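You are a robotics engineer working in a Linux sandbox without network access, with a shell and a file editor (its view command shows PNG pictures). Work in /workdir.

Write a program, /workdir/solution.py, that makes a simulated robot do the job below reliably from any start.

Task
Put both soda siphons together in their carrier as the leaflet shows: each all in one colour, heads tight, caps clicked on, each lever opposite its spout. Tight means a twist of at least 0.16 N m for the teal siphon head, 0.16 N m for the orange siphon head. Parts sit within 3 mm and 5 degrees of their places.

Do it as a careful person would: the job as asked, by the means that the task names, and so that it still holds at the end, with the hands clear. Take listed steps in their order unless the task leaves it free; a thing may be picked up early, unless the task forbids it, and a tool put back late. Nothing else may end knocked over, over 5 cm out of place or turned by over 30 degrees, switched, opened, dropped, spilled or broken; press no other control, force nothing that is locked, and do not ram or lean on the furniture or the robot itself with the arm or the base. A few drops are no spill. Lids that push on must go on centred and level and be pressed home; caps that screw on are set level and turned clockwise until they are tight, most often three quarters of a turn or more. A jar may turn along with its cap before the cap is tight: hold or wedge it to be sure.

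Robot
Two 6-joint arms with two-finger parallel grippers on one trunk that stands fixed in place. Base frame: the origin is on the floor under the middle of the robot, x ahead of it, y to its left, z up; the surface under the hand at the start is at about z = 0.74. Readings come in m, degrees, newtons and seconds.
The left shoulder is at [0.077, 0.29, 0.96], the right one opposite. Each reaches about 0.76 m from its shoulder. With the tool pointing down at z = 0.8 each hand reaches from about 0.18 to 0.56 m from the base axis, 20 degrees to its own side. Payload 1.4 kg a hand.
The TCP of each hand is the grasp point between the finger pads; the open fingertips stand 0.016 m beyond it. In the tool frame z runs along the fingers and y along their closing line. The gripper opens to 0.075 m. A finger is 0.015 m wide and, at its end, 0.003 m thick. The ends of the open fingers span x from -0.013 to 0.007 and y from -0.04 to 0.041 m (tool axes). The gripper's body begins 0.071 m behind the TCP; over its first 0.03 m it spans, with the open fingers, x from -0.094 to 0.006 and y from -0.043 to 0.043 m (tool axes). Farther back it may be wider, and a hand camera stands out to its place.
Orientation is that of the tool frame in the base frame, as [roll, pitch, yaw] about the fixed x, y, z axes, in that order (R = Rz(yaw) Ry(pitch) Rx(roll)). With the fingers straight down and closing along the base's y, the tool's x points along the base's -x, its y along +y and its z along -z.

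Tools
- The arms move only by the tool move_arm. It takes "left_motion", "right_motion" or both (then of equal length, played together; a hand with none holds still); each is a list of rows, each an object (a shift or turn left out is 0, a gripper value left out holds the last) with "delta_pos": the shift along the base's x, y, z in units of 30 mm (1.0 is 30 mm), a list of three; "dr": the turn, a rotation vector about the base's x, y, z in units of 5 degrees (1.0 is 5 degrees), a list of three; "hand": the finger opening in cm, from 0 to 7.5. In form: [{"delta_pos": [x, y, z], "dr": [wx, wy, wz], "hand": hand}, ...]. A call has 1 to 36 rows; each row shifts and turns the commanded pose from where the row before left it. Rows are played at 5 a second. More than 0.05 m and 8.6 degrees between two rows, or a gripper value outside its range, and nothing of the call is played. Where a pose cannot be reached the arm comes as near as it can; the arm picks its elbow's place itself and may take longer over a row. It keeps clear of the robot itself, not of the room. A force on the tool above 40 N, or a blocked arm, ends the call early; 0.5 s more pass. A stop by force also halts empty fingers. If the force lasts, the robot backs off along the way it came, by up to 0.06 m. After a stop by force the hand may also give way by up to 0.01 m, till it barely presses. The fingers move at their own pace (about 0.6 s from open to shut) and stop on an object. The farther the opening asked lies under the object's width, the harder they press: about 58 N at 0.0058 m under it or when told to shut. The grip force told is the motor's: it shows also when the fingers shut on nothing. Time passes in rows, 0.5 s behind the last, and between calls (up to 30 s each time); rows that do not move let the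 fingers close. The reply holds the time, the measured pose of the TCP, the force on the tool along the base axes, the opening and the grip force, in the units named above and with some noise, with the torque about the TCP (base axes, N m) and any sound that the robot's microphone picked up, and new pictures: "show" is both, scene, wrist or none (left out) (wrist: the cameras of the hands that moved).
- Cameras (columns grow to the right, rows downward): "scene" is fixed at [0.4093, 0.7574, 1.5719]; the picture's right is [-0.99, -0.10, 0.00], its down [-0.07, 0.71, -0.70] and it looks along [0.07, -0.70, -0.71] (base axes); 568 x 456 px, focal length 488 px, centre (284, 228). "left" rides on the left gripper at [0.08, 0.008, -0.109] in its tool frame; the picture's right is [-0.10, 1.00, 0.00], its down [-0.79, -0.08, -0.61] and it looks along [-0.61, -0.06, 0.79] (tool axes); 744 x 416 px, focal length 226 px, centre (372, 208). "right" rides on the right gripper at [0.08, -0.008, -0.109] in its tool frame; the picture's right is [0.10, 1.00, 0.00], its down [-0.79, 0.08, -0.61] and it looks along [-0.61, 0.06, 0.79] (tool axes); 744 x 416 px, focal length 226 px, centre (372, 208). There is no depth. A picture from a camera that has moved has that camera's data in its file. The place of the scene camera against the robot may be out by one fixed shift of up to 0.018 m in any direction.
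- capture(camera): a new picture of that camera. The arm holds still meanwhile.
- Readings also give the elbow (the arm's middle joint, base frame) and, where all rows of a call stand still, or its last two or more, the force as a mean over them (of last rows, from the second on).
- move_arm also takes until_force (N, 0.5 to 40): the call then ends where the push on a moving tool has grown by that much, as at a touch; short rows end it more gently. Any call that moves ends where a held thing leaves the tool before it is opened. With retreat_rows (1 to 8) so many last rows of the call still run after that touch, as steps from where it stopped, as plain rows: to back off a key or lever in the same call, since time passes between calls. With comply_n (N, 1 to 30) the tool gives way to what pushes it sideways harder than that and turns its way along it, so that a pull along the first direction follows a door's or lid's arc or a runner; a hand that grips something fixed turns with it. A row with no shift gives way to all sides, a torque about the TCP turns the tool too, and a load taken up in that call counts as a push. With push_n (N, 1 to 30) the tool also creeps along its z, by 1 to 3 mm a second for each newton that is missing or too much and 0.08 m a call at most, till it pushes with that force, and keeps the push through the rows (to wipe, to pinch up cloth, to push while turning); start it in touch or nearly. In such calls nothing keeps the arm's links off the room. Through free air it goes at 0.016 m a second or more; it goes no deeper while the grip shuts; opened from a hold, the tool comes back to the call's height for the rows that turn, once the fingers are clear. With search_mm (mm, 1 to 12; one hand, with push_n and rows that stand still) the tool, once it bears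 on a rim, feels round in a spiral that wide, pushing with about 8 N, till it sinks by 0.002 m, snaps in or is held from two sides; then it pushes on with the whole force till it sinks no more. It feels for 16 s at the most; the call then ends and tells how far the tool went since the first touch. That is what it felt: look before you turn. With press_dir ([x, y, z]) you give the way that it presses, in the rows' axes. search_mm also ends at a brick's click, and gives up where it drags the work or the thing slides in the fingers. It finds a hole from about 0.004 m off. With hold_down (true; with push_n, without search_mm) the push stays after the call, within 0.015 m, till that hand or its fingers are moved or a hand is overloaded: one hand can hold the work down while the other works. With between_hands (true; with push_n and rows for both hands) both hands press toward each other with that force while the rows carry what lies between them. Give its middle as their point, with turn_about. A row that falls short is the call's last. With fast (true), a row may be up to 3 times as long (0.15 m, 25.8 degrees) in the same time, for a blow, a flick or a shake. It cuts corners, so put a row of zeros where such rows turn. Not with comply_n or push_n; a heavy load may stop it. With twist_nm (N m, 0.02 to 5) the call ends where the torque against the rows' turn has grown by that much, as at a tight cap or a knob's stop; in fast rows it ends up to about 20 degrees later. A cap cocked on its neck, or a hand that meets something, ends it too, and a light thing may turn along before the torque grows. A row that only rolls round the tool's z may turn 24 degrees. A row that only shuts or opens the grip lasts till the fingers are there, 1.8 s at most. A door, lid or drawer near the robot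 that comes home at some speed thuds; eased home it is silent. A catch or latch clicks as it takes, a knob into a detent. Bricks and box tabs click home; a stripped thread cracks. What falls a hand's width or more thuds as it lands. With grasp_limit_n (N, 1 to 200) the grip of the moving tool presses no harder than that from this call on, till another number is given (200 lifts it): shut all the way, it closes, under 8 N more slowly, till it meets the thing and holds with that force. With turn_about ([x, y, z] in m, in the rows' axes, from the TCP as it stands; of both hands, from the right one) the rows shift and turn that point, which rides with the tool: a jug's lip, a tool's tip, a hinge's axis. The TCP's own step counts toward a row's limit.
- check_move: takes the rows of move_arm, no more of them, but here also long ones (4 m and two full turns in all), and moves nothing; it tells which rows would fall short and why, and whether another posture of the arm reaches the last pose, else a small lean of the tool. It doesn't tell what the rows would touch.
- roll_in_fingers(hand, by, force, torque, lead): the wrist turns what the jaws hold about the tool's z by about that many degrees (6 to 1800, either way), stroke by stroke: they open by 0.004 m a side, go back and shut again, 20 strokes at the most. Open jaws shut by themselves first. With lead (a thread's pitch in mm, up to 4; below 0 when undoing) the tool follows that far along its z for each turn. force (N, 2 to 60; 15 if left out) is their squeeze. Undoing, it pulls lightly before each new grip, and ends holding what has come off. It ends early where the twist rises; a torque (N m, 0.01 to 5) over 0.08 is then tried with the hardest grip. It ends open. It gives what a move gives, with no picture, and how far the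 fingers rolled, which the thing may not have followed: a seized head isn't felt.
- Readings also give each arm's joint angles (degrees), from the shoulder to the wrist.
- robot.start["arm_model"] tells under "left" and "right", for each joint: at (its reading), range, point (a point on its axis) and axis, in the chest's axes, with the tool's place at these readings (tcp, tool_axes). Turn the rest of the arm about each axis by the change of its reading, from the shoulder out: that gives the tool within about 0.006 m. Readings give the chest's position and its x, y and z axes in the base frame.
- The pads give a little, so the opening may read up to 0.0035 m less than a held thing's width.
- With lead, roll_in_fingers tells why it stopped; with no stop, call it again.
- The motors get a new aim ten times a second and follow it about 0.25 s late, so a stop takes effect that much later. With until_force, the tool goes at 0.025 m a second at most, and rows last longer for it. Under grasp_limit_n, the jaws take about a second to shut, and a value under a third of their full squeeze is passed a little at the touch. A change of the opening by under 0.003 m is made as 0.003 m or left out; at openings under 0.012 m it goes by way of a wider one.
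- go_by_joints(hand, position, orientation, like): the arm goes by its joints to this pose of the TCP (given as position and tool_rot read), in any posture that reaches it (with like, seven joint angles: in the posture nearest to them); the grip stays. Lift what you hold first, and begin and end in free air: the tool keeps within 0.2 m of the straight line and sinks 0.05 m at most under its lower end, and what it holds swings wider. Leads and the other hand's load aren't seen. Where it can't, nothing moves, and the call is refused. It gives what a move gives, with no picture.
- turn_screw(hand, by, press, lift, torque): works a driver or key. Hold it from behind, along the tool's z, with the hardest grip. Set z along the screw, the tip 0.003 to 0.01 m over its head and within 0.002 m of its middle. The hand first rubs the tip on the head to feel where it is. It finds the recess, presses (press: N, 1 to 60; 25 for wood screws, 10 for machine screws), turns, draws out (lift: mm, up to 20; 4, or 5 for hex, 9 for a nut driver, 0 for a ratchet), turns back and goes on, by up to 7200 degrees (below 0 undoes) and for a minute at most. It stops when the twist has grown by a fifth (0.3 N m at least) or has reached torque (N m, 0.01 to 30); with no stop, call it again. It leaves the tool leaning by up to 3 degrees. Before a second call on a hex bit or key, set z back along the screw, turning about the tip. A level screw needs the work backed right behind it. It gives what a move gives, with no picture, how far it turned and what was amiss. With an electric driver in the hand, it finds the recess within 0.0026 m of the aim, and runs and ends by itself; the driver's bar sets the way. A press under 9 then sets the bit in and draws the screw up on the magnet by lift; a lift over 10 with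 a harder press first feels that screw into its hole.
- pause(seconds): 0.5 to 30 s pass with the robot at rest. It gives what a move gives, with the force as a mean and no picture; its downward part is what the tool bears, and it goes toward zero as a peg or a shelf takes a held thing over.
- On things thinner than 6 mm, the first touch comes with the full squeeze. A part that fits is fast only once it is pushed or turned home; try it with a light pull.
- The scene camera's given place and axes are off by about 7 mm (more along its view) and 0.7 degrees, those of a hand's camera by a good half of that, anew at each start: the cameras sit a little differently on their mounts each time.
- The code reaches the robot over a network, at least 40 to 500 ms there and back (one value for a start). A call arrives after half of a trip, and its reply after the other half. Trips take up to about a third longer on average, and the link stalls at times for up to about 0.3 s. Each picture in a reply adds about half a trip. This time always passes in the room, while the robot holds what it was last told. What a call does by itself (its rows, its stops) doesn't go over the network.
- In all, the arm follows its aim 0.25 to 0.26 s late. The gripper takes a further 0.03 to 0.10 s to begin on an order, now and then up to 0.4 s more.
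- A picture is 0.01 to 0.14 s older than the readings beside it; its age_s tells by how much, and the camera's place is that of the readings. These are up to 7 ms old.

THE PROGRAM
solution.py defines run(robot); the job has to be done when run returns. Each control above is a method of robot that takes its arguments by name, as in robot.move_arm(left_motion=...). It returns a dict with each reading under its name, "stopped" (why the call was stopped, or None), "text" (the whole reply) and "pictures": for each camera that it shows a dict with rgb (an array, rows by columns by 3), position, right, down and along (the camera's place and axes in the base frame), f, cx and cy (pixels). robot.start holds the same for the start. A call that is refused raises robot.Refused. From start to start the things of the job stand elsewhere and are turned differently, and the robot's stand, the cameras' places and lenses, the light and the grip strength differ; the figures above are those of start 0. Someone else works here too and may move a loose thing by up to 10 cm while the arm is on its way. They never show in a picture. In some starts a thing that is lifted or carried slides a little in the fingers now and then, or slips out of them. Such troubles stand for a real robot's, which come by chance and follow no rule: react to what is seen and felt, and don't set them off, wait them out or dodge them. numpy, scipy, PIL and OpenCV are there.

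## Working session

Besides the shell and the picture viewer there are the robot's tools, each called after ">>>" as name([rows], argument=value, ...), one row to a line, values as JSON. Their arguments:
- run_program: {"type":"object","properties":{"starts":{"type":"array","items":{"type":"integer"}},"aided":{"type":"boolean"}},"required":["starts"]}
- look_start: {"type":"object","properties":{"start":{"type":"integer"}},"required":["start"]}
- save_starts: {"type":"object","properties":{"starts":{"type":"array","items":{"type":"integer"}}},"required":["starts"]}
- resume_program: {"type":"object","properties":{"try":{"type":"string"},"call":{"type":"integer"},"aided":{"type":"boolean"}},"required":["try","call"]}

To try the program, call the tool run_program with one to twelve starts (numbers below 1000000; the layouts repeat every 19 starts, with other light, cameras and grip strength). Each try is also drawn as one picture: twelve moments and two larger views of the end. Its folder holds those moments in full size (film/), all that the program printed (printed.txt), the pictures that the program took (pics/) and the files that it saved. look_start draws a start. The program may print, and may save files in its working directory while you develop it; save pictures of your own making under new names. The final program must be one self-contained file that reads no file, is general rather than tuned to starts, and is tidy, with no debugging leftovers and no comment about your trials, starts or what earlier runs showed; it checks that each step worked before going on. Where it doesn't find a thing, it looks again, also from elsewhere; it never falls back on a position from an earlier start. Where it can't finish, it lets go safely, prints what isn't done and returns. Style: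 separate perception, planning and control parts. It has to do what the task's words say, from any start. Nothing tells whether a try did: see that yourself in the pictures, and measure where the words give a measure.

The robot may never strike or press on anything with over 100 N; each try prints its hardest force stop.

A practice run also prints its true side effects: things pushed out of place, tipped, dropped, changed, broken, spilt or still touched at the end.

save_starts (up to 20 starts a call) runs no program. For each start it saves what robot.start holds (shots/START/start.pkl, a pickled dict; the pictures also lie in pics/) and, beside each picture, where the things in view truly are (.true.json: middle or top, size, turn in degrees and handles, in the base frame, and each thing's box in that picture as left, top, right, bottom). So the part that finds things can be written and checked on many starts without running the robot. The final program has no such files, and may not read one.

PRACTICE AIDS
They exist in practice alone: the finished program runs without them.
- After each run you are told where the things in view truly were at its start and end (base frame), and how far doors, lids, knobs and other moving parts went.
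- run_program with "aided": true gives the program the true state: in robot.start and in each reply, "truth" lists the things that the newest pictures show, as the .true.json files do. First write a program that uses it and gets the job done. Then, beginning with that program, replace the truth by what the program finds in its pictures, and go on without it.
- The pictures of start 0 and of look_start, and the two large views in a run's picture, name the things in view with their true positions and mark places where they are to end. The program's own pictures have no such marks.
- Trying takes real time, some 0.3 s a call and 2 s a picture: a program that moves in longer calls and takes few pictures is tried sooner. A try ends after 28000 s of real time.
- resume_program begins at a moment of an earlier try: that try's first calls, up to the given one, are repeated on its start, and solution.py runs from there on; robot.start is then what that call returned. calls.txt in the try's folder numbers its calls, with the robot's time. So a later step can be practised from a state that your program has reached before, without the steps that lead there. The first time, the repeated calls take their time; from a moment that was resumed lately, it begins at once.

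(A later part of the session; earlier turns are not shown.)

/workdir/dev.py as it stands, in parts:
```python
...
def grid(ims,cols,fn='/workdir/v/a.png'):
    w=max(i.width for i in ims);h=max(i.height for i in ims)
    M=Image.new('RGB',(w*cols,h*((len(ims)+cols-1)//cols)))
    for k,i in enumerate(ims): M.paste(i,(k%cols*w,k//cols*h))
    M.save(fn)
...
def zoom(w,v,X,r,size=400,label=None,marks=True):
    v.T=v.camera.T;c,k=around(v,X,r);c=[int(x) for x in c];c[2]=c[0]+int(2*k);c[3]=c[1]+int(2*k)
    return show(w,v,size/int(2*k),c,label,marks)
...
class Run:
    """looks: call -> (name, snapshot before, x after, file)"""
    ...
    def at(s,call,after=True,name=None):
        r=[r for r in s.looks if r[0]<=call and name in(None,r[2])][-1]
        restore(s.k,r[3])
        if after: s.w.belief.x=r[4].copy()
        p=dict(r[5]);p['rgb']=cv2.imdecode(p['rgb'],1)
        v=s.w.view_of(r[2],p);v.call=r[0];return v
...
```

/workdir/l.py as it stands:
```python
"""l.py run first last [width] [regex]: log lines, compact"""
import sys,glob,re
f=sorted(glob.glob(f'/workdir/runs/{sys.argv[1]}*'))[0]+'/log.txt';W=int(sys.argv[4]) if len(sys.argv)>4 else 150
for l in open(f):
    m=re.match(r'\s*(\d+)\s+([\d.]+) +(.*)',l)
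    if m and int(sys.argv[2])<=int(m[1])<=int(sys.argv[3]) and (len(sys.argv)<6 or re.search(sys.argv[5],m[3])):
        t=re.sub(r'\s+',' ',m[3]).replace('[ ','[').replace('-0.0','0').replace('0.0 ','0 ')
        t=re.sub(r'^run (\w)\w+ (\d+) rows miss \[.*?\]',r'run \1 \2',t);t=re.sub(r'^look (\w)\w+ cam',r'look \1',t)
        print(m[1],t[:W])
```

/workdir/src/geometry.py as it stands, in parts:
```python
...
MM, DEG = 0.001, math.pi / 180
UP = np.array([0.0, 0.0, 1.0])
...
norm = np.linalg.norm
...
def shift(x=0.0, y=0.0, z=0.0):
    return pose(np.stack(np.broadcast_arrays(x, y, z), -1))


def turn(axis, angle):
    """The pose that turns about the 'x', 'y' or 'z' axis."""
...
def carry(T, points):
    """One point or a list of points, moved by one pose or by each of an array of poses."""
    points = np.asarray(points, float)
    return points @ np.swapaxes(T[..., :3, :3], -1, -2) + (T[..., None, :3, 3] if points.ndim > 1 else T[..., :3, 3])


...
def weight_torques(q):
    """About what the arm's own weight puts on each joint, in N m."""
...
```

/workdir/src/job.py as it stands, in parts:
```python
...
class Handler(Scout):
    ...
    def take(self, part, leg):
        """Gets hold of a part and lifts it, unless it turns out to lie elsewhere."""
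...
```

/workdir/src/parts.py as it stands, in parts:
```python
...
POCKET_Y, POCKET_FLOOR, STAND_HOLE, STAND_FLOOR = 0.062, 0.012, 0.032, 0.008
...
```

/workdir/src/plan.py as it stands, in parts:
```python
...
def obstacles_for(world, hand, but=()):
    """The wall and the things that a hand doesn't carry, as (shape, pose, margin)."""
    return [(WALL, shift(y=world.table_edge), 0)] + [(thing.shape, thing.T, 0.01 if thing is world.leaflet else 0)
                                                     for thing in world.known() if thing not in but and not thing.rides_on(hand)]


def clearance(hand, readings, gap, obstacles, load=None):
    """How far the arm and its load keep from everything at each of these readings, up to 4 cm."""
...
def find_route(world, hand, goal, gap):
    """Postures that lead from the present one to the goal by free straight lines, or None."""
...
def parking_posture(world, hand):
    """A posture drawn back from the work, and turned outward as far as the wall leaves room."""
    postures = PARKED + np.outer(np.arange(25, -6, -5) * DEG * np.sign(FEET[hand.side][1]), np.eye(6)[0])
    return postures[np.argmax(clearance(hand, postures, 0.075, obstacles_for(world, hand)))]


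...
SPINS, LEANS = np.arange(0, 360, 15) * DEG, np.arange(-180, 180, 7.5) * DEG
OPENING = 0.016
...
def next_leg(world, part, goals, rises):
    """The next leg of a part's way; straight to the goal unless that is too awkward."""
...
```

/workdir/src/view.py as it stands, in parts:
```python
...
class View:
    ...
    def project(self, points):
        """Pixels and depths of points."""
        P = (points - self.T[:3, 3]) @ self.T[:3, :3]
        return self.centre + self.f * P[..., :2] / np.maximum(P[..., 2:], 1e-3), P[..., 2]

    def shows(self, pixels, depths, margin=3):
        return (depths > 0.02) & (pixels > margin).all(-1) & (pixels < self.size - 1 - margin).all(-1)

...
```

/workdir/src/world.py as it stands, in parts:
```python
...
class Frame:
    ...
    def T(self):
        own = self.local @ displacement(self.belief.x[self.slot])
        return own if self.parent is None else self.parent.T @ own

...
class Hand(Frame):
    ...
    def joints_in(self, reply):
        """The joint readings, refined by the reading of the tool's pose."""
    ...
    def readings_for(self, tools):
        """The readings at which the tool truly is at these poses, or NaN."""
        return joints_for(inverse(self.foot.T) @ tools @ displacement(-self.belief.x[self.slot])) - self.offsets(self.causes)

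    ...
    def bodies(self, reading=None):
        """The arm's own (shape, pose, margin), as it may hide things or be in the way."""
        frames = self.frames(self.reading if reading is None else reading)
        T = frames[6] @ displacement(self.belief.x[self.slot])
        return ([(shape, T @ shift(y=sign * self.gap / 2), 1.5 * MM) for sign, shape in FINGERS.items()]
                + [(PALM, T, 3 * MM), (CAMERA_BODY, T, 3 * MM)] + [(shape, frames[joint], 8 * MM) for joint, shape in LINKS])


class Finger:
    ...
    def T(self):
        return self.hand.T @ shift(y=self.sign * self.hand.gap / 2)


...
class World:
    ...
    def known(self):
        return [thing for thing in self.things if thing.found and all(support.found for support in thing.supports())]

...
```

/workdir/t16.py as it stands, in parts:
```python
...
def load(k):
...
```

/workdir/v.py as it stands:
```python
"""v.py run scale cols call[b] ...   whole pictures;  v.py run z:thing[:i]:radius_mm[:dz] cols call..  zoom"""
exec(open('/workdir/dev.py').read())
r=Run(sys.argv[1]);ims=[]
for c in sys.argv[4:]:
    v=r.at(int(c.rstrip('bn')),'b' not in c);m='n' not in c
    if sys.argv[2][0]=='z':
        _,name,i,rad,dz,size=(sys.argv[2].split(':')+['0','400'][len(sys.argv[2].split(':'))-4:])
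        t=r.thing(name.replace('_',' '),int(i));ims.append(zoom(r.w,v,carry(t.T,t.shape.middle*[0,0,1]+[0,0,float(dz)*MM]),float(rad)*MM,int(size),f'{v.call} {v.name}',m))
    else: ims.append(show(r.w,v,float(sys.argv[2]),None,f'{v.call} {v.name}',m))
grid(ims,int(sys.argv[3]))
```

```bash
cd /workdir && cat t7.py t16.py; cat src/shapes.py | head -140
```

```text
exec(open('/workdir/dev.py').read())
SEAT={'seal':(.148,.035),'tube':(.033,.155),'head':(.154,.05),'pin':(.181,.045),'cap':(.1913,.05)}
for k in map(int,sys.argv[1:]):
    st=pickle.load(open(f'shots/{k}/start.pkl','rb'));t0=time.time()
    TR={}
    for n in('scene','left','right'):
        for t in json.load(open(f'shots/{k}/pics/000_{n}.true.json'))['things']: TR[t['name'],tuple(t['centre'])]=t
    w=World(st);seed(w,TR.values())
    if not w.leaflet.found:
        V=[w.view_of(n,st['pictures'][n]) for n in w.cameras]
        for v in V: w.remember(v)
        w.leaflet.reset(Finder(w,V).leaflet_pose(),np.zeros(6),Thing.SLIDES)
    out=[]
    for group in (w.bottles,w.seals,w.tubes,w.heads,w.pins,w.caps):
        if group[0].kind in('seal','tube','pin'): group.sort(key=lambda t:-t.T[1,3])
        for i,part in enumerate(group):
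            B=w.carrier.T@shift(0,POCKET_Y*(1-2*i),POCKET_FLOOR)
            h,rise=SEAT.get(part.kind,(0,.063))
            G=B@shift(z=h)@turn('z',math.pi)
            goals=G[None] if part.kind=='cap' else G@turn('z',SPINS)
            def fin():
                if part.kind=='head':
                    part.reset(G@shift(z=-0.009),np.zeros(6),Thing.SLIDES);s=find_sweep(w,part)
                    out.append('NOSWEEP!!' if s is None else f'[{s.hand.side[0]}{s.first/DEG:.0f},{s.last/DEG:.0f}]')
                else: part.reset(G,np.zeros(6),Thing.SLIDES)
            if not part.found: out.append(f'{part.kind}?');fin();continue
            rises=({'tube':.075,'bottle':.06}.get(part.kind,.045),rise)
            t1=time.time()
            T=Transfer(w,part,goals,rises)
            if T.easiest_take()==math.inf: out.append(f'{part.kind}:NOTAKE!!');fin();continue
            leg=T.best_leg()
            if leg is None or T.total>6: T=Transfer(w,part,goals,rises,table_poses(w,part));leg=T.best_leg()
            if leg is None: out.append(f'{part.kind}:NONE!!');fin();continue
            legs=[T.leg(e) for e in T.chain]
            out.append(f'{part.kind}:'+''.join(l.hand.side[0].upper()+f'{math.degrees(math.acos(-l.grasp[2,2])):.0f}' for l in legs[::2])+f'({T.total:.1f}'+(f',{time.time()-t1:.0f}s)' if time.time()-t1>2 else ')'))
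            fin()
    print(k,f'{time.time()-t0:.0f}s',f'{__import__("resource").getrusage(0).ru_maxrss // 1024}MB',' '.join(out),flush=True)
exec(open('/workdir/dev.py').read())
SEAT={'seal':(.148,.035),'tube':(.033,.155),'head':(.145,.05),'pin':(.181,.045),'cap':(.1913,.05)}
def load(k):
    st=pickle.load(open(f'shots/{k}/start.pkl','rb'));TR={}
    for n in('scene','left','right'):
        for t in json.load(open(f'shots/{k}/pics/000_{n}.true.json'))['things']: TR[t['name'],tuple(t['centre'])]=t
    w=World(st);seed(w,TR.values())
    if not w.leaflet.found:
        V=[w.view_of(n,st['pictures'][n]) for n in w.cameras]
        for v in V: w.remember(v)
        w.leaflet.reset(Finder(w,V).leaflet_pose(),np.zeros(6),Thing.SLIDES)
    return w
def upto(k,kind,idx):
    w=load(k)
    for group in (w.bottles,w.seals,w.tubes,w.heads,w.pins,w.caps):
        if group[0].kind in('seal','tube','pin'): group.sort(key=lambda t:-t.T[1,3])
        for i,part in enumerate(group):
            B=w.carrier.T@shift(0,POCKET_Y*(1-2*i),POCKET_FLOOR);h,rise=SEAT.get(part.kind,(0,.063));G=B@shift(z=h)@turn('z',math.pi)
            if (part.kind,i)==(kind,idx): return w,part,(G[None] if part.kind=='cap' else G@turn('z',SPINS)),rise
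            part.reset(G,np.zeros(6),Thing.SLIDES)
def why(T,station,n=6):
    w=T.world;E=np.nonzero(T.station==station)[0];print('  station',station,len(E),'edges');res=[]
    for e in E[np.argsort(T.cost[E])][:150]:
        leg=T.leg(e);R=leg.hand.readings_for(shift(z=np.linspace(0.004,leg.rise,4))@leg.tool)
        c={t.name:clearance(leg.hand,R,leg.width+OPENING,[(t.shape,t.T,0.01 if t is w.leaflet else 0)]).min() for t in w.known() if t is not T.part}
        c['room']=clearance(leg.hand,R,leg.width+OPENING,[]).min()-1e-6;c['self']=clearance(leg.hand,R,leg.width+OPENING,[(T.part.shape,leg.place,-0.003)]).min()
        m=min(c,key=c.get);res.append((c[m],m,leg))
    for c,m,leg in sorted(res,key=lambda r:-r[0])[:n]: print(f'    {c/MM:.1f} {m}',leg.hand.side,f'lean {math.degrees(math.acos(-leg.grasp[2,2])):.0f} tilt {angle_between(leg.tool[:3,2],-UP)/DEG:.0f} bearing {heading(leg.tool[:2,2])/DEG:.0f}',np.round(leg.hand.readings_for(leg.tool)/DEG))
if __name__=='__main__':
  for k,kind,i,s in ((3,'cap',1,1),(10,'cap',0,1),(3,'head',1,0),(13,'head',1,0),(14,'cap',1,0),(5,'cap',0,0),(8,'head',1,0),(18,'pin',0,0)):
    w,part,goals,rise=upto(k,kind,i)
    print(k,part.name,np.round(part.middle,3),'axis',part.T[:3,2],'x',part.T[:3,0],'carrier',w.carrier.T[:2,3],'leaflet',w.leaflet.T[:2,3],heading(w.leaflet.T[:2,0])/DEG)
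    why(Transfer(w,part,goals,(0.045,rise)),s,4)
# ======================================================================================
# Models: shapes
# ======================================================================================
# A solid has edges (both ends, and the normals of the two faces that meet there), points
# on its skin, convex pieces that make up its silhouette, and a signed distance.

class Lathe:
    """A solid of revolution; the profile runs anticlockwise through (radius, height) in mm."""
    CELL = 0.4 * MM

    def __init__(self, colour, profile, place=np.eye(4), sides=48):
        self.colour, self.back = colour, inverse(place)
        starts = np.array(profile, float) * MM
        ends = np.roll(starts, -1, 0)
        normals = unit((ends - starts)[:, ::-1] * [1, -1])
        step = 2 * math.pi / sides
        round_ = np.arange(sides) * step

        def spin(v, angles):
            return np.column_stack([v[0] * np.cos(angles), v[0] * np.sin(angles), np.full(len(angles), v[1])])

        edges, skin, self.pieces = [], [], []
        for a, b, normal, before in zip(starts, ends, normals, np.roll(normals, 1, 0)):
            if max(a[0], b[0]) == 0:
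                continue
            cuts = np.linspace(a, b, 2 + int(norm(b - a) / 0.012))
            edges += [[spin(s, round_), spin(e, round_), spin(normal, round_ - step / 2), spin(normal, round_ + step / 2)]
                      for s, e in zip(cuts, cuts[1:])]
            if a[0] > 0:
                edges.append([spin(a, round_), spin(a, round_ + step), spin(before, round_ + step / 2), spin(normal, round_ + step / 2)])
            skin += [spin(s, np.linspace(0, 2 * math.pi, max(2, int(s[0] * 1300)))[1:])
                     for s in np.linspace(a, b, 2 + int(norm(b - a) / 0.006))[:-1]]
            if b[1] > a[1]:
                self.pieces.append(carry(place, np.vstack([spin(a, round_[::2]), spin(b, round_[::2])])))
        edges = np.concatenate(edges, 1)
        self.edges = np.concatenate([carry(place, edges[:2]), edges[2:] @ place[:3, :3].T])
        self.skin = carry(place, np.vstack(skin))
        self.low = starts[:, 1].min() - 0.03
        self.table = self.tabulate(starts, ends)

    def tabulate(self, starts, ends):
        r, z = np.meshgrid(np.arange(1e-7, starts[:, 0].max() + 0.03, self.CELL),
                           np.arange(self.low + 1e-7, starts[:, 1].max() + 0.03, self.CELL), indexing='ij')
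        grid = np.stack([r, z], -1)
        gap, inside = np.full(r.shape, 9.0), np.zeros(r.shape, bool)
        for a, b in zip(starts, ends):
            if max(a[0], b[0]) > 0:
                t = np.clip((grid - a) @ (b - a) / ((b - a) @ (b - a)), 0, 1)
                gap = np.minimum(gap, norm(grid - a - t[..., None] * (b - a), axis=-1))
                if a[1] != b[1]:
                    inside ^= ((a[1] > z) != (b[1] > z)) & (r < a[0] + (z - a[1]) * (b[0] - a[0]) / (b[1] - a[1]))
        return np.where(inside, -gap, gap)

    def distance(self, points):
        X = carry(self.back, points)
        i, j = np.hypot(X[..., 0], X[..., 1]) / self.CELL, (X[..., 2] - self.low) / self.CELL
        row, column = np.minimum(i, self.table.shape[0] - 1), np.clip(j, 0, self.table.shape[1] - 1)
        return self.table[(row + 0.5).astype(int), (column + 0.5).astype(int)] + 0.8 * self.CELL * np.hypot(i - row, j - column)


class Hull:
    """A convex solid, given by its corners in mm."""

    def __init__(self, colour, corners, place=np.eye(4)):
        corners = carry(place, np.array(corners, float) * MM)
        hull = ConvexHull(corners)
        self.colour, self.pieces = colour, [corners]
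        self.planes = np.unique(hull.equations.round(6), axis=0)
        edges, skin = [], []
        for i, (face, neighbours) in enumerate(zip(hull.simplices, hull.neighbors)):
            n = 1 + min(int(norm(corners[face] - corners[np.roll(face, 1)], axis=1).max() / 0.005), 110)
            skin += [corners[face].T @ [u, v, n - u - v] / n for u in range(n + 1) for v in range(n + 1 - u)]
            for k, j in enumerate(neighbours):
                n1, n2 = hull.equations[[i, j], :3]
                if j > i and n1 @ n2 < 0.99999:
                    a, b = corners[np.delete(face, k)]
                    cuts = np.linspace(a, b, 2 + int(norm(b - a) / 0.012))
                    edges += [[s, e, n1, n2] for s, e in zip(cuts, cuts[1:])]
        self.edges = np.array(edges).transpose(1, 0, 2)
        self.skin = np.vstack([corners, thin_out(np.array(skin), 0.004)])

    def distance(self, points):
        return (points @ self.planes[:, :3].T + self.planes[:, 3]).max(-1)


def thin_out(points, cell):
    return points[np.unique((points / cell).round(), axis=0, return_index=True)[1]]


def box(colour, xs, ys, zs, place=np.eye(4)):
    return Hull(colour, list(itertools.product(xs, ys, zs)), place)


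def rod(colour, a, b, radius):
    length = norm(np.subtract(b, a))
    return Lathe(colour, [(0, 0), (radius, 0), (radius, length), (0, length)], along(np.multiply(a, MM), np.multiply(b, MM)), 16)


class Shape:
    """Solids, less hollows that are open at the top."""

    def __init__(self, solids, hollows=()):
        self.solids, self.hollows = solids, hollows
        edges = []
        for solid in solids:
            middles = solid.edges[:2].mean(0)
            buried = [other.distance(middles) < 0.2 * MM for other in solids if other is not solid]
            edges.append(solid.edges[:, ~np.any(buried, 0)] if buried else solid.edges)
        for hollow in hollows:
            rim = hollow.edges[:, (hollow.edges[2, :, 2] > 0.99) ^ (hollow.edges[3, :, 2] > 0.99)]
            rim[2:, :, :2] *= -1
            edges.append(rim)
        self.edges = np.concatenate(edges, 1)
        self.colours = np.array([solid.colour for solid, own in zip([*solids, *hollows], edges) for _ in own[0]])
        skin = np.vstack([solid.skin for solid in solids])
        self.skin = skin[self.distance(skin) > -MM]
        self.middle = (self.skin.min(0) + self.skin.max(0)) / 2
        self.radius = norm(self.skin - self.middle, axis=1).max() + MM

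    def distance(self, points):
        gap = np.min([solid.distance(points) for solid in self.solids], 0)
        for hollow in self.hollows:
            gap = np.maximum(gap, -hollow.distance(np.minimum(points, [9, 9, hollow.skin[:, 2].max() - 0.01])))
        return gap

    def hides(self, points, eye, margin=0.0):
        """Which of the points the shape hides from the eye, all in its own frame."""
        length, rays = norm(eye - points, axis=1), unit(eye - points)
        nearest = ((self.middle - points) * rays).sum(1)
        chord = np.sqrt(np.maximum((self.radius + margin) ** 2 - norm(self.middle - points, axis=1) ** 2 + nearest ** 2, 0))
        t, end = np.maximum(nearest - chord, 0), np.minimum(nearest + chord, length)
        hidden = np.zeros(len(points), bool)
        todo = np.nonzero(t < end)[0]
        while len(todo):
            gap = self.distance(points[todo] + rays[todo] * t[todo, None]) - np.minimum(margin, 0.2 * t[todo])
            hidden[todo[gap < 0]] = True
            t[todo] += np.maximum(gap, 2 * MM)
            todo = todo[(gap >= 0) & (t[todo] < end[todo])]
        return hidden
```

```bash
cd /workdir && cat > t26.py <<'EOF'
exec(open('/workdir/t16.py').read().split("if __name__")[0])
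for k in range(19):
    w=load(k);s=f'{k:2d} carrier {w.carrier.T[0,3]:.2f},{w.carrier.T[1,3]:.2f} leaf {w.leaflet.T[0,3]:.2f},{w.leaflet.T[1,3]:.2f} |'
    for t in w.things[2:]:
        if not t.found: s+=f' {t.kind}??';continue
        p=carry(t.T,t.shape.middle*UP);d=min(norm(p[:2]-h.foot.T[:2,3]) for h in w.hands.values())
        if d>0.6 or p[0]>w.carrier.T[0,3]+0.05: s+=f' {t.colour[0]}{t.kind}({p[0]:.2f},{p[1]:.2f}) d{d:.3f}'
    print(s)
EOF
python3 t26.py; python3 - <<'EOF'
from PIL import Image
ims=[Image.open(f'/workdir/shots/{k}/pics/000_scene.png').convert('RGB') for k in (3,8,13,14,18,5)]
M=Image.new('RGB',(568*3,456*2))
for i,im in enumerate(ims): M.paste(im,(i%3*568,i//3*456))
M.save('/workdir/v/a.png')
EOF
```

```text
 0 carrier 0.55,0.02 leaf 0.81,-0.04 | thead(0.63,-0.27) d0.566 ohead(0.67,-0.36) d0.616 tcap(0.64,-0.16) d0.594
 1 carrier 0.60,0.17 leaf 0.77,0.23 | stand??
 2 carrier 0.55,-0.08 leaf 0.77,-0.13 | obottle(0.63,0.26) d0.569 bpin(0.61,-0.31) d0.551
 3 carrier 0.60,0.07 leaf 0.77,0.10 | ohead(0.79,-0.19) d0.738 rseal(0.65,-0.14) d0.615
 4 carrier 0.55,-0.03 leaf 0.75,0.00 |
 5 carrier 0.60,0.07 leaf 0.71,0.18 |
 6 carrier 0.50,-0.13 leaf 0.70,-0.11 | ocap(0.63,-0.38) d0.572
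 7 carrier 0.55,-0.08 leaf 0.67,-0.05 | tbottle(0.66,0.28) d0.601 tcap(0.62,-0.37) d0.569 ocap(0.65,-0.48) d0.613
 8 carrier 0.60,0.17 leaf 0.80,0.15 | ohead(0.65,-0.01) d0.658 ocap(0.66,-0.14) d0.621
 9 carrier 0.60,0.07 leaf 0.72,0.10 |
10 carrier 0.60,-0.08 leaf 0.71,0.05 | thead(0.76,-0.33) d0.698
11 carrier 0.50,-0.08 leaf 0.60,-0.02 | ocap(0.55,-0.32) d0.493
12 carrier 0.60,0.07 leaf 0.85,0.16 | thead(0.66,-0.14) d0.623 ohead(0.71,-0.32) d0.648
13 carrier 0.60,-0.03 leaf 0.84,0.02 | obottle(0.72,0.20) d0.672 ohead(0.74,-0.18) d0.688
14 carrier 0.60,-0.13 leaf 0.77,-0.13 | obottle(0.70,0.21) d0.650 ocap(0.75,-0.52) d0.727
15 carrier 0.00,0.00 leaf 0.80,-0.10 | tbottle(0.63,0.30) d0.567 obottle(0.37,0.18) d0.335 bstand(0.46,-0.32) d0.397 wtube(0.46,-0.29) d0.400 wtube(0.45,-0.35) d0.397 thead(0.42,-0.19) d0.375 ohead(0.60,-0.35) d0.538 tcap(0.52,-0.51) d0.501 ocap(0.69,-0.46) d0.651 rseal(0.33,-0.10) d0.338 rseal(0.61,0.11) d0.586 bpin(0.45,0.02) d0.482 bpin(0.50,-0.04) d0.512
16 carrier 0.60,0.02 leaf 0.84,0.02 |
17 carrier 0.50,-0.08 leaf 0.65,-0.01 |
18 carrier 0.60,-0.13 leaf 0.77,-0.12 | obottle(0.63,0.09) d0.607 thead(0.64,-0.51) d0.616 bpin(0.71,-0.13) d0.676
```

View /workdir/v/a.png

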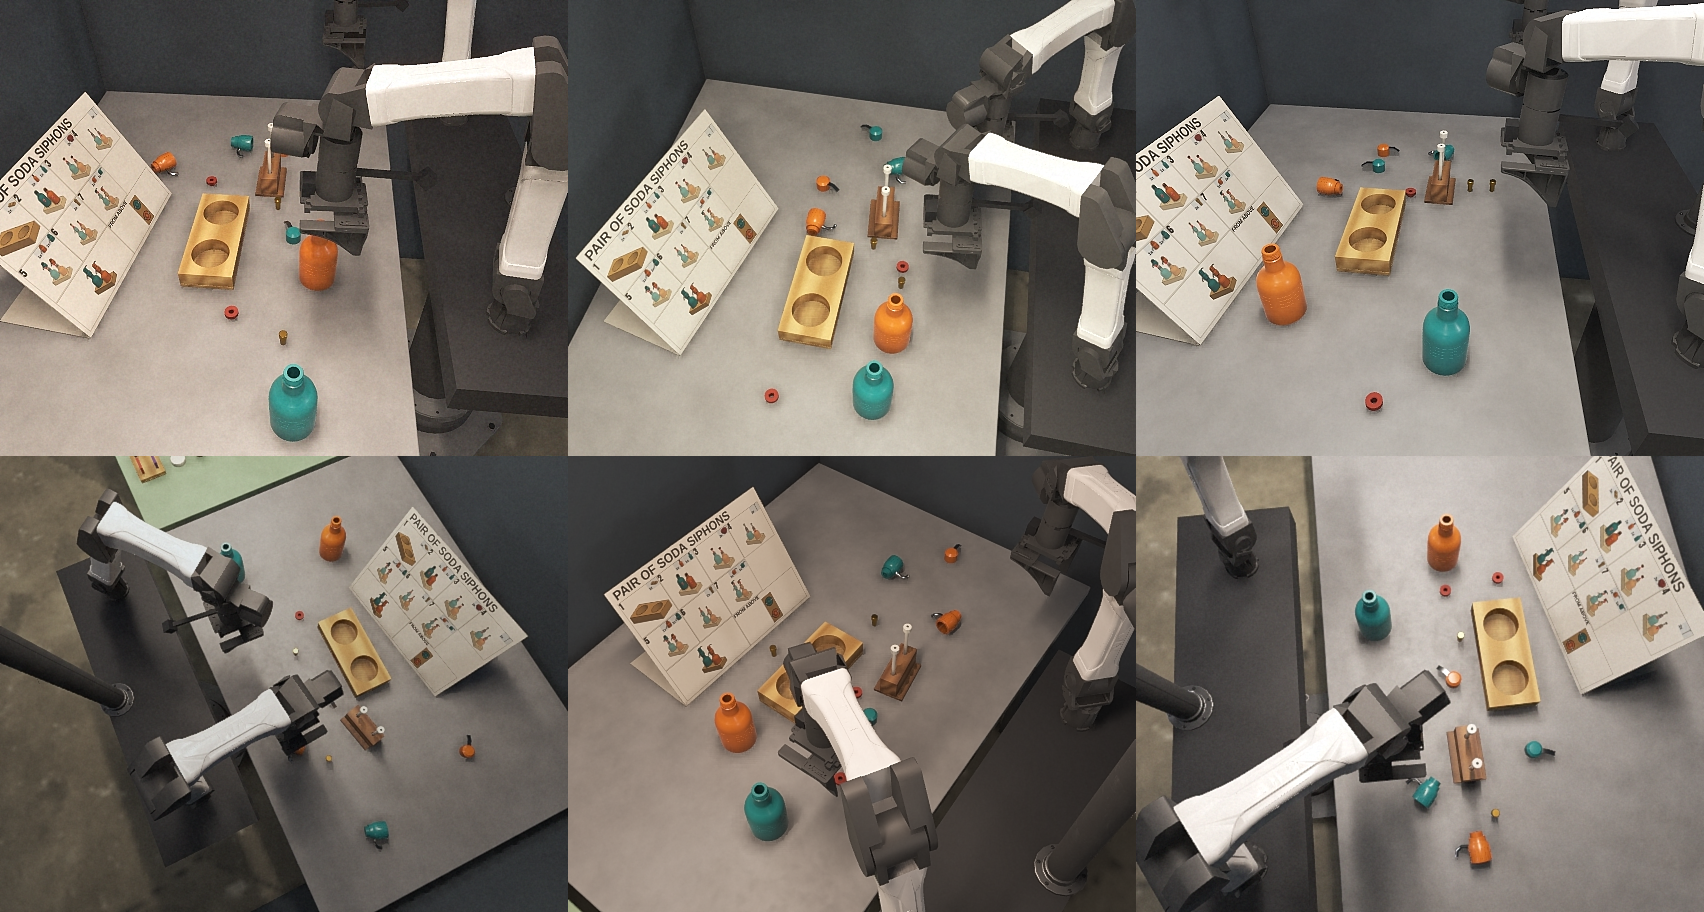

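```bash
cd /workdir && grep -h -o "TEXT.*" runs/026*/log.txt | sed 's/[0-9.]\+/N/g' | sort | uniq -c | sort -rn | head -12 | cut -c1-260; python3 l.py 026_start26 0 2000 150 'SETBACK|STEP fit red'; python3 l.py 026_start28 0 2000 150 'SETBACK|STEP|FOUND|find'| head -40
```

```text
      4 TEXT ['heard: snap']
      3 TEXT ['stopped in row N (right hand): the held thing left the tool; the commanded pose is now the measured one']
      1 TEXT ['stopped in row N (right hand): the force on the tool passed its limit at N N (the readings are from after the stop); the commanded pose is now the measured one']
      1 TEXT ['stopped in row N (right hand): the arm was blocked; the commanded pose is now the measured one']
      1 TEXT ['heard: thud, thud']
      1 TEXT ['heard: thud', 'stopped in row N (left hand): the held thing left the tool; the commanded pose is now the measured one']
105 STEP fit red seal
144 STEP fit red seal
177 SETBACK the red seal doesn't go in
177 STEP fit red seal
204 SETBACK the red seal doesn't go in
204 STEP fit red seal
798 SETBACK the orange cap isn't where it was
0 STEP survey
1 find wood carrier 0.58 [0.62 0.08 0.74]
1 find teal bottle 0.35 [0.38 0.21 0.74]
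1 find orange bottle 0.41 [0.62 0.34 0.74]
1 find brown stand 0.50 [0.5 -0.15 0.74]
26 find teal head 0.71 [0.64 -0.29 0.76]
26 find orange head 0.60 [0.57 -0.35 0.76]
26 find teal cap 0.53 [0.42 04 0.74]
26 find orange cap 0.21 [0.33 -0.15 0.74]
26 find red seal 0.64 [0.5 0.16 0.74]
26 find red seal 0.58 [0.38 0.42 0.74]
26 find brass pin 0.36 [0.56 -0.14 0.74]
26 find brass pin 0.25 [0.49 0.05 0.74]
28 find orange cap 0.18 [0.33 -0.15 0.74]
30 find orange cap 0.18 [0.33 -0.15 0.74]
32 find orange cap 0.18 [0.33 -0.15 0.74]
34 find orange cap -1.00 None
37 find orange cap -1.00 None
39 find orange cap -1.00 None
40 FOUND edge -0.558 vs -0.574 pleaflet[0.778 0.08 ] wcarrier[0.6 0.066] tbottle[0.366 0.192] obottle[0.611 0.328] bstand[0.493 -0.156] wtube[0.495 -0.12
40 STEP fit teal bottle
71 SETBACK the teal bottle doesn't sit in its place
71 STEP fit teal bottle
104 SETBACK the teal bottle doesn't sit in its place
104 STEP fit teal bottle
137 SETBACK the teal bottle doesn't sit in its place
137 STEP fit teal bottle
173 SETBACK the teal bottle doesn't sit in its place
173 STEP fit teal bottle
174 SETBACK the left hand finds no free way
174 STEP fit teal bottle
175 SETBACK the left hand finds no free way
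```

```bash
cd /workdir && python3 l.py 026_start26 156 204 140 | grep -v 'look [ls]' | head -60; python3 l.py 026_start28 165 176 170; python3 v.py 026_start28 z:orange_cap:0:60:0:250 1 1 >/dev/null 2>&1; cat > t27.py <<'EOF'
exec(open('/workdir/dev.py').read())
r=Run(sys.argv[1]);X=np.array([float(x) for x in sys.argv[2].split(',')]);ims=[]
for lk in r.looks:
    if int(sys.argv[3])<=lk[0]<=int(sys.argv[4]):
        v=r.at(lk[0]);v.T=v.camera.T;u,z=v.project(X)
        if v.shows(u,z): ims.append(zoom(r.w,v,X,float(sys.argv[5])*MM if len(sys.argv)>5 else 0.06,250,f'{v.call} {v.name}',len(sys.argv)>6))
grid(ims[:18],6)
EOF
python3 t27.py 026_start28 0.33,-0.15,0.755 0 40
```

```text
156 run r 19 [-0.5 -0.5 -1.9 -0.4 0.3 0.0]
157 look r 0.5mm 0.10deg wcarrier:358/99 tbottle:193/98 obottle:310/99 tcap:54/99 rseal:120/97 rseal:74/99^1.0 bpin:99/99^1.1
157 watch left
158 run l 19 [0.3 1.5 1.0 0.1 -0.2 0.0]
158 watching True from [-70.16 221.76 59.02]
158 line_up right q [18. 32. 72. 42. -1. -2.]
159 run r 3 [1.0 0.1 -1.2 -0.2 -0.1 0.0]
160 look r 0.3mm 0.06deg wcarrier:410/98 tbottle:171/97 obottle:320/99 tcap:70/99 rseal:120/97 rseal:74/99 bpin:99/99
161 OFFSET [0.2 -0.6 18.4 -0.1 -0.2 0] +- [0.2 0.2 0.2 0.4 0.3 0.1]
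161 trim 0 calls [0.2 0.6 0.6 0.2 0.2 0.0] -> [0.2 0.6 0.6 0.2 0.2 0.0] True
162 run r 3 [1.0 -0.4 4.5 -0.1 -0.5 0]
162 enter 
167 trim 5 calls [0.1 0.8 7.1 -0.1 0.4 0] -> [-0.1 0 0.2 0.2 -0.5 -0.8] True
168 look r 0.2mm 0.07deg wcarrier:413/98 tbottle:168/98 obottle:252/99 tcap:89/99 ocap:27/99 rseal:124/97 rseal:78/99 bpin:104/99
169 OFFSET [0.1 0.4 10.5 -0.4 0.7 0.0] +- [0.2 0.2 0.2 0.3 0.3 0.1]
177 SETBACK the red seal doesn't go in
177 STEP fit red seal
177 recover 
179 run r 4 [-0.5 0.2 0.1 0 0 0.0]
179 park left
180 run l 21 [-0.6 0 1.6 -0.2 -0.4 0.1]
181 run r 3 [0.5 -0.3 -0.7 -0.2 0.2 -0.2]
182 look r 0.3mm 0.11deg wcarrier:337/99 tbottle:201/98 obottle:320/99 tcap:44/99 rseal:121/96 rseal:75/99 bpin:100/99
182 watch left
183 run l 21 [0.9 0.1 1.7 -0.2 -0.2 0.1]
183 watching True from [-29.66 294.06 75.84]
183 line_up right q [18. 32. 73. 41. -1. -2.]
184 run r 3 [-0.2 -0.5 1.8 0 -0.1 0]
185 look r 0.1mm 0.06deg wcarrier:374/99 tbottle:189/97 obottle:362/99 tcap:72/99 rseal:121/96 rseal:74/99 bpin:100/99
186 OFFSET [-0.3 -0.7 21.3 0.2 -0.2 0.0] +- [0.2 0.2 0.2 0.3 0.3 0.1]
186 trim 0 calls [0.6 0.4 -2.3 -0.1 0.3 0.0] -> [0.6 0.4 -2.3 -0.1 0.3 0.0] True
187 run r 4 [0 -0.4 -0.4 0 -0.1 0]
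187 enter 
191 trim 4 calls [-0.5 0.7 1.9 0 0.1 0] -> [0.1 0.3 -0.9 -0.4 -0.1 0.3] True
192 look r 0.6mm 0.04deg wcarrier:423/99 tbottle:172/98 obottle:333/99 tcap:83/99 rseal:124/97 rseal:78/99 bpin:102/99
193 OFFSET [0.3 -0.6 9.1 -0.6 0.3 0.0] +- [0.2 0.2 0.2 0.3 0.3 0.1]
194 trim 1 calls [-0.3 0.8 -1.5 -0.4 -0.6 0] -> [0.1 0.3 -1.0 0 -0.5 -0.4] True
195 look r 0.3mm 0.03deg wcarrier:409/99 tbottle:182/98 obottle:301/99 tcap:82/99 rseal:124/97 rseal:78/99 bpin:102/99
196 OFFSET [0.2 -0.2 9.5 -0.3 0.5 0.0] +- [0.2 0.2 0.1 0.3 0.3 0.1]
204 SETBACK the red seal doesn't go in
204 STEP fit red seal
204 recover 
166 look l 0.4mm 0.04deg wcarrier:411/99 tbottle:419/99 bpin:80/99
167 look r 0.0mm 0.01deg wcarrier:605/99 tbottle:82/99 obottle:84/99 rseal:144/99 rseal:86/98 bpin:51/99
167 OFFSET [-1.7 1.5 28.6 0.8 0.5 0] +- [0.4 0.3 0.2 0.1 0.2 0.1]
167 entered [-1.7 1.5 28.6 0.8 0.5 0]
167 push_home 
168 run l 7 [-1.3 -2.8 0.2 0 0.1 0.1]
169 look l 0.7mm 0.06deg wcarrier:606/99 tbottle:418/99 obottle:75/99 thead:171/94 bpin:160/97
169 home [-0.7 -1.0 0.2 0 0 0.0]
170 fingers (0.045399999999999996,) 45.4
171 run l 5 [1.5 0.1 2.1 -0.1 -0.3 0.0]
171 confirm 
172 look l 0.2mm 0.07deg wcarrier:262/99 tbottle:389/95^3.5
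173 look r 0.0mm 0.01deg wcarrier:547/99 tbottle:220/98^1.3 obottle:91/99 rseal:144/99 rseal:86/98 bpin:51/99
173 SETBACK the teal bottle doesn't sit in its place
173 STEP fit teal bottle
173 recover 
174 take teal bottle left lean 52 at [0.59 0.13 0.75] q [-18. 35. 94. -2. 1. 0.]
174 park right
174 SETBACK the left hand finds no free way
174 STEP fit teal bottle
174 recover 
175 take teal bottle left lean 52 at [0.59 0.13 0.75] q [-18. 35. 94. -2. 1. 0.]
175 park right
175 SETBACK the left hand finds no free way
175 END 20:19:17
```

View /workdir/v/a.png

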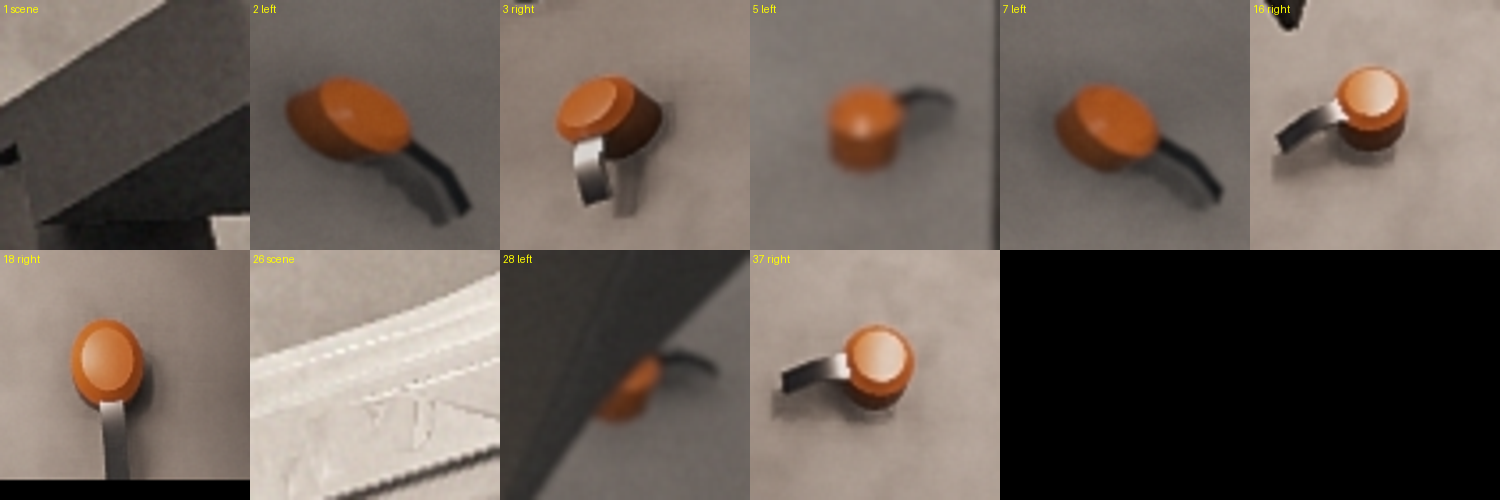

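```bash
cd /workdir && cat > t28.py <<'EOF'
exec(open('/workdir/dev.py').read())
r=Run(sys.argv[1])
for x in r.R:
    if x[1]=='pulse' and int(sys.argv[2])<=x[0]<=int(sys.argv[3]):
        _,_,side,q0,turns,q1,kicks,leads,b=x;o=r.calls[x[0]][4]
        print(x[0],turns/DEG,'->',(q1-q0)/DEG,'k',kicks[:,1]/DEG,'F',o[side+'_wrist_force'],'gap',o[side+'_finger_gap'],'tq',weight_torques(q0)[1].round(1))
EOF
python3 t28.py 026_start26 169 178;python3 t28.py 026_start26 196 204; python3 l.py 026_start26 204 240 140 'OFFSET|entered|home|confirmed|take|line_up'
cat > t29.py <<'EOF'
exec(open('/workdir/dev.py').read())
r=Run('026_start28');r.at(173);w=r.w;h=w.hands['left'];b=w.bottles[0]
o=r.calls[174][4];h.take(h.joints_in(o));h.gap=o['left_finger_gap']
print(h.reading/DEG,h.gap)
for t in w.known(): print(t.name,clearance(h,h.reading[None],h.gap,[(t.shape,t.T,0)])/MM,end='; ')
G=(w.carrier.T@shift(0,POCKET_Y,POCKET_FLOOR))@turn('z',SPINS)
leg=next_leg(w,b,G,(0.063,0.063));q=h.readings_for(shift(z=[leg.rise,0])@leg.tool);print(q/DEG)
print(clearance(h,np.linspace(h.reading,q[0],6),max(h.gap,leg.width+OPENING),obstacles_for(w,h))/MM)
print(find_route(w,h,q[0],max(h.gap,leg.width+OPENING)))
EOF
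python3 t29.py
```

```text
170 [0.   0.35 0.   0.   0.   0.  ] -> [-0.01  0.31  0.01 -0.03 -0.03  0.05] k [ 1.94 -2.46] F [-3.6, -1.2, -1.8] gap 0.0229 tq 9.7
171 [0.   0.35 0.   0.   0.   0.  ] -> [ 0.02  0.22 -0.03  0.04 -0.01 -0.01] k [ 1.97 -2.46] F [0.8, 0.9, 0.4] gap 0.0229 tq 9.7
172 [0.   0.35 0.   0.   0.   0.  ] -> [ 0.02  0.19  0.   -0.03  0.02  0.03] k [ 2.07 -2.46] F [-2.0, -1.5, -0.5] gap 0.0229 tq 9.7
173 [0.   0.28 0.   0.   0.   0.  ] -> [ 0.05  0.03 -0.02 -0.02 -0.   -0.02] k [ 2.2  -2.46] F [-1.0, -0.6, 0.7] gap 0.0229 tq 9.8
174 [0.   0.27 0.   0.   0.   0.  ] -> [-0.    0.01 -0.01 -0.01  0.    0.  ] k [ 2.4  -2.46] F [-2.0, 0.1, 0.1] gap 0.0229 tq 9.8
175 [0.   0.27 0.   0.   0.   0.  ] -> [ 0.02  0.01 -0.02 -0.01 -0.   -0.01] k [ 2.61 -2.46] F [-2.1, -1.5, 0.3] gap 0.0229 tq 9.8
176 [0.   0.29 0.   0.   0.   0.  ] -> [-0.03  0.07 -0.1   0.02  0.    0.02] k [ 2.83 -2.46] F [-4.3, -0.7, 0.0] gap 0.0229 tq 9.8
177 [0.  0.3 0.  0.  0.  0. ] -> [-0.04  0.04 -0.06 -0.05 -0.    0.02] k [ 3.   -2.46] F [-0.9, -0.1, 0.9] gap 0.0229 tq 9.8
197 [0.   0.35 0.   0.   0.   0.  ] -> [ 0.03  0.64 -0.1   0.07 -0.03  0.02] k [ 2.71 -2.33] F [0.4, -0.4, 0.6] gap 0.0229 tq 9.7
198 [0.   0.31 0.   0.   0.   0.  ] -> [-0.04  0.05 -0.   -0.04  0.04 -0.02] k [ 2.47 -2.33] F [-2.7, -1.6, -0.5] gap 0.0229 tq 9.7
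199 [0.   0.26 0.   0.   0.   0.  ] -> [-0.01  0.1  -0.25  0.05 -0.    0.  ] k [ 2.67 -2.33] F [-1.4, -0.6, 0.7] gap 0.0229 tq 9.7
200 [0.   0.34 0.   0.   0.   0.  ] -> [-0.07  0.02  0.03 -0.1   0.02  0.03] k [ 2.81 -2.33] F [-3.2, -0.6, 1.0] gap 0.0229 tq 9.8
201 [0.   0.32 0.   0.   0.   0.  ] -> [ 0.03  0.02 -0.01 -0.02 -0.   -0.01] k [ 3.06 -2.33] F [-3.2, -0.8, -0.9] gap 0.0229 tq 9.8
202 [0.   0.31 0.   0.   0.   0.  ] -> [-0.02  0.05 -0.1   0.03  0.    0.01] k [ 3.29 -2.33] F [-1.2, -0.9, 0.8] gap 0.0229 tq 9.8
203 [0.   0.32 0.   0.   0.   0.  ] -> [-0.04  0.15 -0.24 -0.04 -0.    0.02] k [ 3.5  -2.33] F [-2.4, -1.9, -0.8] gap 0.0229 tq 9.8
204 [0.   0.35 0.   0.   0.   0.  ] -> [ 0.02  0.17 -0.24 -0.06 -0.06 -0.01] k [ 3.64 -2.33] F [-2.7, -0.4, 0.0] gap 0.0229 tq 9.8
215 take red seal right lean 30 at [0.3 0.12 0.74] q [61. 44. 99. 6. 1. -0.]
227 line_up right q [18. 34. 68. 45. -1. -2.]
230 OFFSET [-0.4 -1.5 18.0 -0.2 -0.2 0] +- [0.2 0.2 0.2 0.3 0.3 0.1]
236 OFFSET [0.2 0.3 10.2 -0.5 0.6 0.0] +- [0.2 0.2 0.1 0.3 0.3 0.1]
[-17.56  33.07  86.15   8.47   0.47   0.67] 0.0454
paper leaflet [36.94]; wood carrier [36.94]; teal bottle [12.32]; orange bottle [36.94]; brown stand [36.94]; white tube [36.94]; white tube [36.94]; teal head [36.94]; orange head [36.94]; teal cap [36.94]; red seal [36.94]; red seal [36.94]; brass pin [36.94]; brass pin [36.94]; [[-17.8   30.62  85.98  10.41   1.11   0.35]
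 [-17.86  35.27  93.71  -1.98   1.16   0.4 ]]
[13.   15.13 18.16 20.96 24.35 27.67]
[[-0.31  0.53  1.5   0.18  0.02  0.01]]
```

```bash
cd /workdir && cat >> t29.py <<'EOF'
g=w.hands['right'];g.take(g.joints_in(o));print('right',g.reading/DEG,g.T[:3,3])
P=parking_posture(w,g);print(P/DEG,find_route(w,g,P,g.gap))
ob=obstacles_for(w,g)+h.bodies()
for t in w.known(): print(t.name,clearance(g,np.array([g.reading,P]),g.gap,[(t.shape,t.T,0)])/MM,end='; ')
print('arm',clearance(g,np.array([g.reading,P]),g.gap,h.bodies())/MM,'room',clearance(g,np.array([g.reading,P]),g.gap,[])/MM)
print(clearance(g,np.linspace(g.reading,P,20),g.gap,ob)/MM)
print(clearance(h,q,0.047,g.bodies())/MM,clearance(h,q,0.047,[])/MM)
EOF
python3 t29.py | tail -5
```

```text
right [31.04 44.55 86.4  -8.9  24.05 16.1 ] [0.55 0.05 0.87]
[  0. -20. 105.  55.   0.   0.] None
paper leaflet [34.13 38.79]; wood carrier [34.13 38.79]; teal bottle [34.13 38.79]; orange bottle [34.13 38.79]; brown stand [34.13 38.79]; white tube [21.16 38.79]; white tube [34.13 38.79]; teal head [34.13 38.79]; orange head [34.13 38.79]; teal cap [34.13 38.79]; red seal [34.13 38.79]; red seal [34.13 38.79]; brass pin [34.13 38.79]; brass pin [34.13 38.79]; arm [19.6  38.79] room [34.13 38.79]
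[19.6  10.    4.8  10.   33.55 37.65 38.18 38.64 39.03 39.36 39.62 39.81 39.92 39.97 39.95 39.86 39.69 39.46 39.16 38.79]
[11.39  7.46] [37.39 36.51]
```

```bash
cd /workdir && python3 l.py 026_start24 200 2000 130 'SETBACK|STEP|search|find|TEXT|take|set_down' | tail -22; echo; python3 l.py 026_start29 0 2000 130 'SETBACK|search|find (teal b|red)|TEXT|take' | tail -14; echo;  python3 l.py 026_start31 250 2000 130 'SETBACK|search|find|TEXT|take' | tail -12
```

```text
215 STEP fit white tube
215 take white tube left lean 52 at [0.49 -0.11 0.75] q [-45. 39. 86. 1. 2. -1.]
254 SETBACK the white tube doesn't sit in its place
254 STEP fit white tube
255 take white tube left lean 75 at [0.6 0.13 0.79] q [-14. 28. 114. -36. -14. -5.]
263 SETBACK the fingers missed the white tube
263 STEP fit white tube
266 take white tube right lean 83 at [0.6 0.13 0.79] q [36. 57. 71. -27. 10. 1.]
305 TEXT ['stopped in row 21 (right hand): the arm was blocked; the commanded pose is now the measured one']
307 SETBACK stopped in row 21 (right hand): the arm was blocked; the commanded pose is now the measured one
307 STEP fit white tube
341 SETBACK the white tube stops short of its seat
341 STEP fit white tube
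379 SETBACK the white tube doesn't sit in its place
379 STEP fit white tube
380 take white tube left lean 60 at [0.6 0.13 0.79] q [-18. 30. 93. -1. 4. 2.]
389 TEXT ['heard: thud, thud']
389 SETBACK the fingers missed the white tube

1 find teal bottle 0.59 [0.44 0.13 0.74]
26 find red seal 0.77 [0.46 0.22 0.74]
26 find red seal 0.77 [0.59 0.27 0.74]
26 take teal bottle right lean 52 at [0.43 0.14 0.74] q [52. 37. 95. -5. -5. -5.]
60 take orange bottle right lean 60 at [0.57 0.14 0.74] q [40. 56. 64. -2. 5. 2.]
74 TEXT ['stopped in row 7 (right hand): the held thing left the tool; the commanded pose is now the measured one']
76 SETBACK stopped in row 7 (right hand): the held thing left the tool; the commanded pose is now the measured one
78 search orange bottle
81 take orange bottle right lean 60 at [0.57 0.14 0.74] q [40. 56. 65. -3. 5. 2.]
114 take red seal left lean 52 at [0.59 0.27 0.74] q [-5. 46. 112. -30. 3. 4.]
126 TEXT ['heard: thud', 'stopped in row 17 (left hand): the held thing left the tool; the commanded pose is now the measured one']
130 search red seal
133 find red seal 0.59 [0.67 0.05 0.75]

253 take white tube left lean 68 at [0.49 -0.2 0.75] q [-49. 49. 80. -17. -2. 2.]
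292 take teal head right lean 68 at [0.67 -0.11 0.76] q [5. 76. 40. 42. 18. -101.]
427 take orange head right lean 135 at [0.69 -0.31 0.76] q [3. 71. 52. 15. -23. -25.]
438 TEXT ['stopped in row 8 (right hand): the held thing left the tool; the commanded pose is now the measured one']
440 SETBACK stopped in row 8 (right hand): the held thing left the tool; the commanded pose is now the measured one
442 search orange head
445 find orange head 0.64 [0.68 -0.32 0.77]
```

```bash
cd /workdir && cat sub.py && cat > t30.py <<'EOF'
exec(open('/workdir/dev.py').read())
rows,runs=pickle.load(open('pulses.pkl','rb'))
F=np.array([[0.45, 0.47, 0.2, 0.58, 0.64, 0.68], [0, 0.11, 0.14, 0.41, 0.65, 0]])
for j in range(6):
    D=[]
    for n,side,q0,turns,q1,kicks,leads,burden,c in rows:
        s=np.sign(turns[j])
        if abs(turns[j])>0.02*DEG:
            kick=kicks[0 if s>0 else 1,j]+2.2*turns[j]
            D.append((s*(q1-q0)[j]/DEG,s*kick/DEG,F[0,j]+F[1,j]*abs(weight_torques(q0)[j])))
    D=np.array(D);x=D[:,1]/D[:,2]
    bins=np.arange(0.75,3.6,0.25)
    print(j,' '.join(f'{b:.2f}:{np.median(D[m,0]/D[m,2]):.2f}({m.sum()})' for b in bins for m in [(abs(x-b)<0.125)] if m.sum()>7))
EOF
python3 t30.py
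```

```text
import os
os.chdir('/workdir')
def sub(fn,a,b,cnt=1):
    fn=fn if '/' in fn else f'src/{fn}.py'
    s=open(fn).read()
    assert a in s,(fn,a)
    open(fn,'w').write(s.replace(a,b,cnt))
def span_sub(fn,a,b,new):
    """replace from the start of a up to (not including) b"""
    fn=fn if '/' in fn else f'src/{fn}.py'
    s=open(fn).read();i=s.index(a);j=len(s) if b is None else s.index(b,i+1)
    open(fn,'w').write(s[:i]+new+s[j:])
0 2.25:0.25(14) 2.50:0.37(23) 2.75:0.27(21) 3.00:0.30(25) 3.25:0.69(17)
1 1.00:0.02(18) 1.25:0.03(128) 1.50:0.06(290) 1.75:0.10(323) 2.00:0.17(218) 2.25:0.37(86) 2.50:0.71(47) 2.75:0.97(36) 3.00:1.14(15) 3.25:1.40(13) 3.50:1.34(10)
2 1.00:0.01(28) 1.25:0.07(53) 1.50:0.04(74) 1.75:0.11(103) 2.00:0.29(70) 2.25:0.41(38) 2.50:0.39(23) 2.75:0.23(21) 3.00:0.44(16)
3 1.00:0.03(24) 1.25:0.07(71) 1.50:0.15(147) 1.75:0.21(139) 2.00:0.30(108) 2.25:0.28(65) 2.50:0.62(62) 2.75:0.54(23) 3.00:0.88(26) 3.25:0.95(19)
4 1.25:0.13(20) 1.50:0.15(51) 1.75:0.21(86) 2.00:0.25(74) 2.25:0.44(69) 2.50:0.51(42) 2.75:0.64(29) 3.00:0.84(14) 3.25:0.75(16) 3.50:1.09(12)
5 1.00:0.18(10) 1.25:0.10(50) 1.50:0.16(138) 1.75:0.18(157) 2.00:0.27(119) 2.25:0.43(93) 2.50:0.46(72) 2.75:0.58(49) 3.00:0.76(23) 3.25:0.86(40) 3.50:0.98(18)
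```

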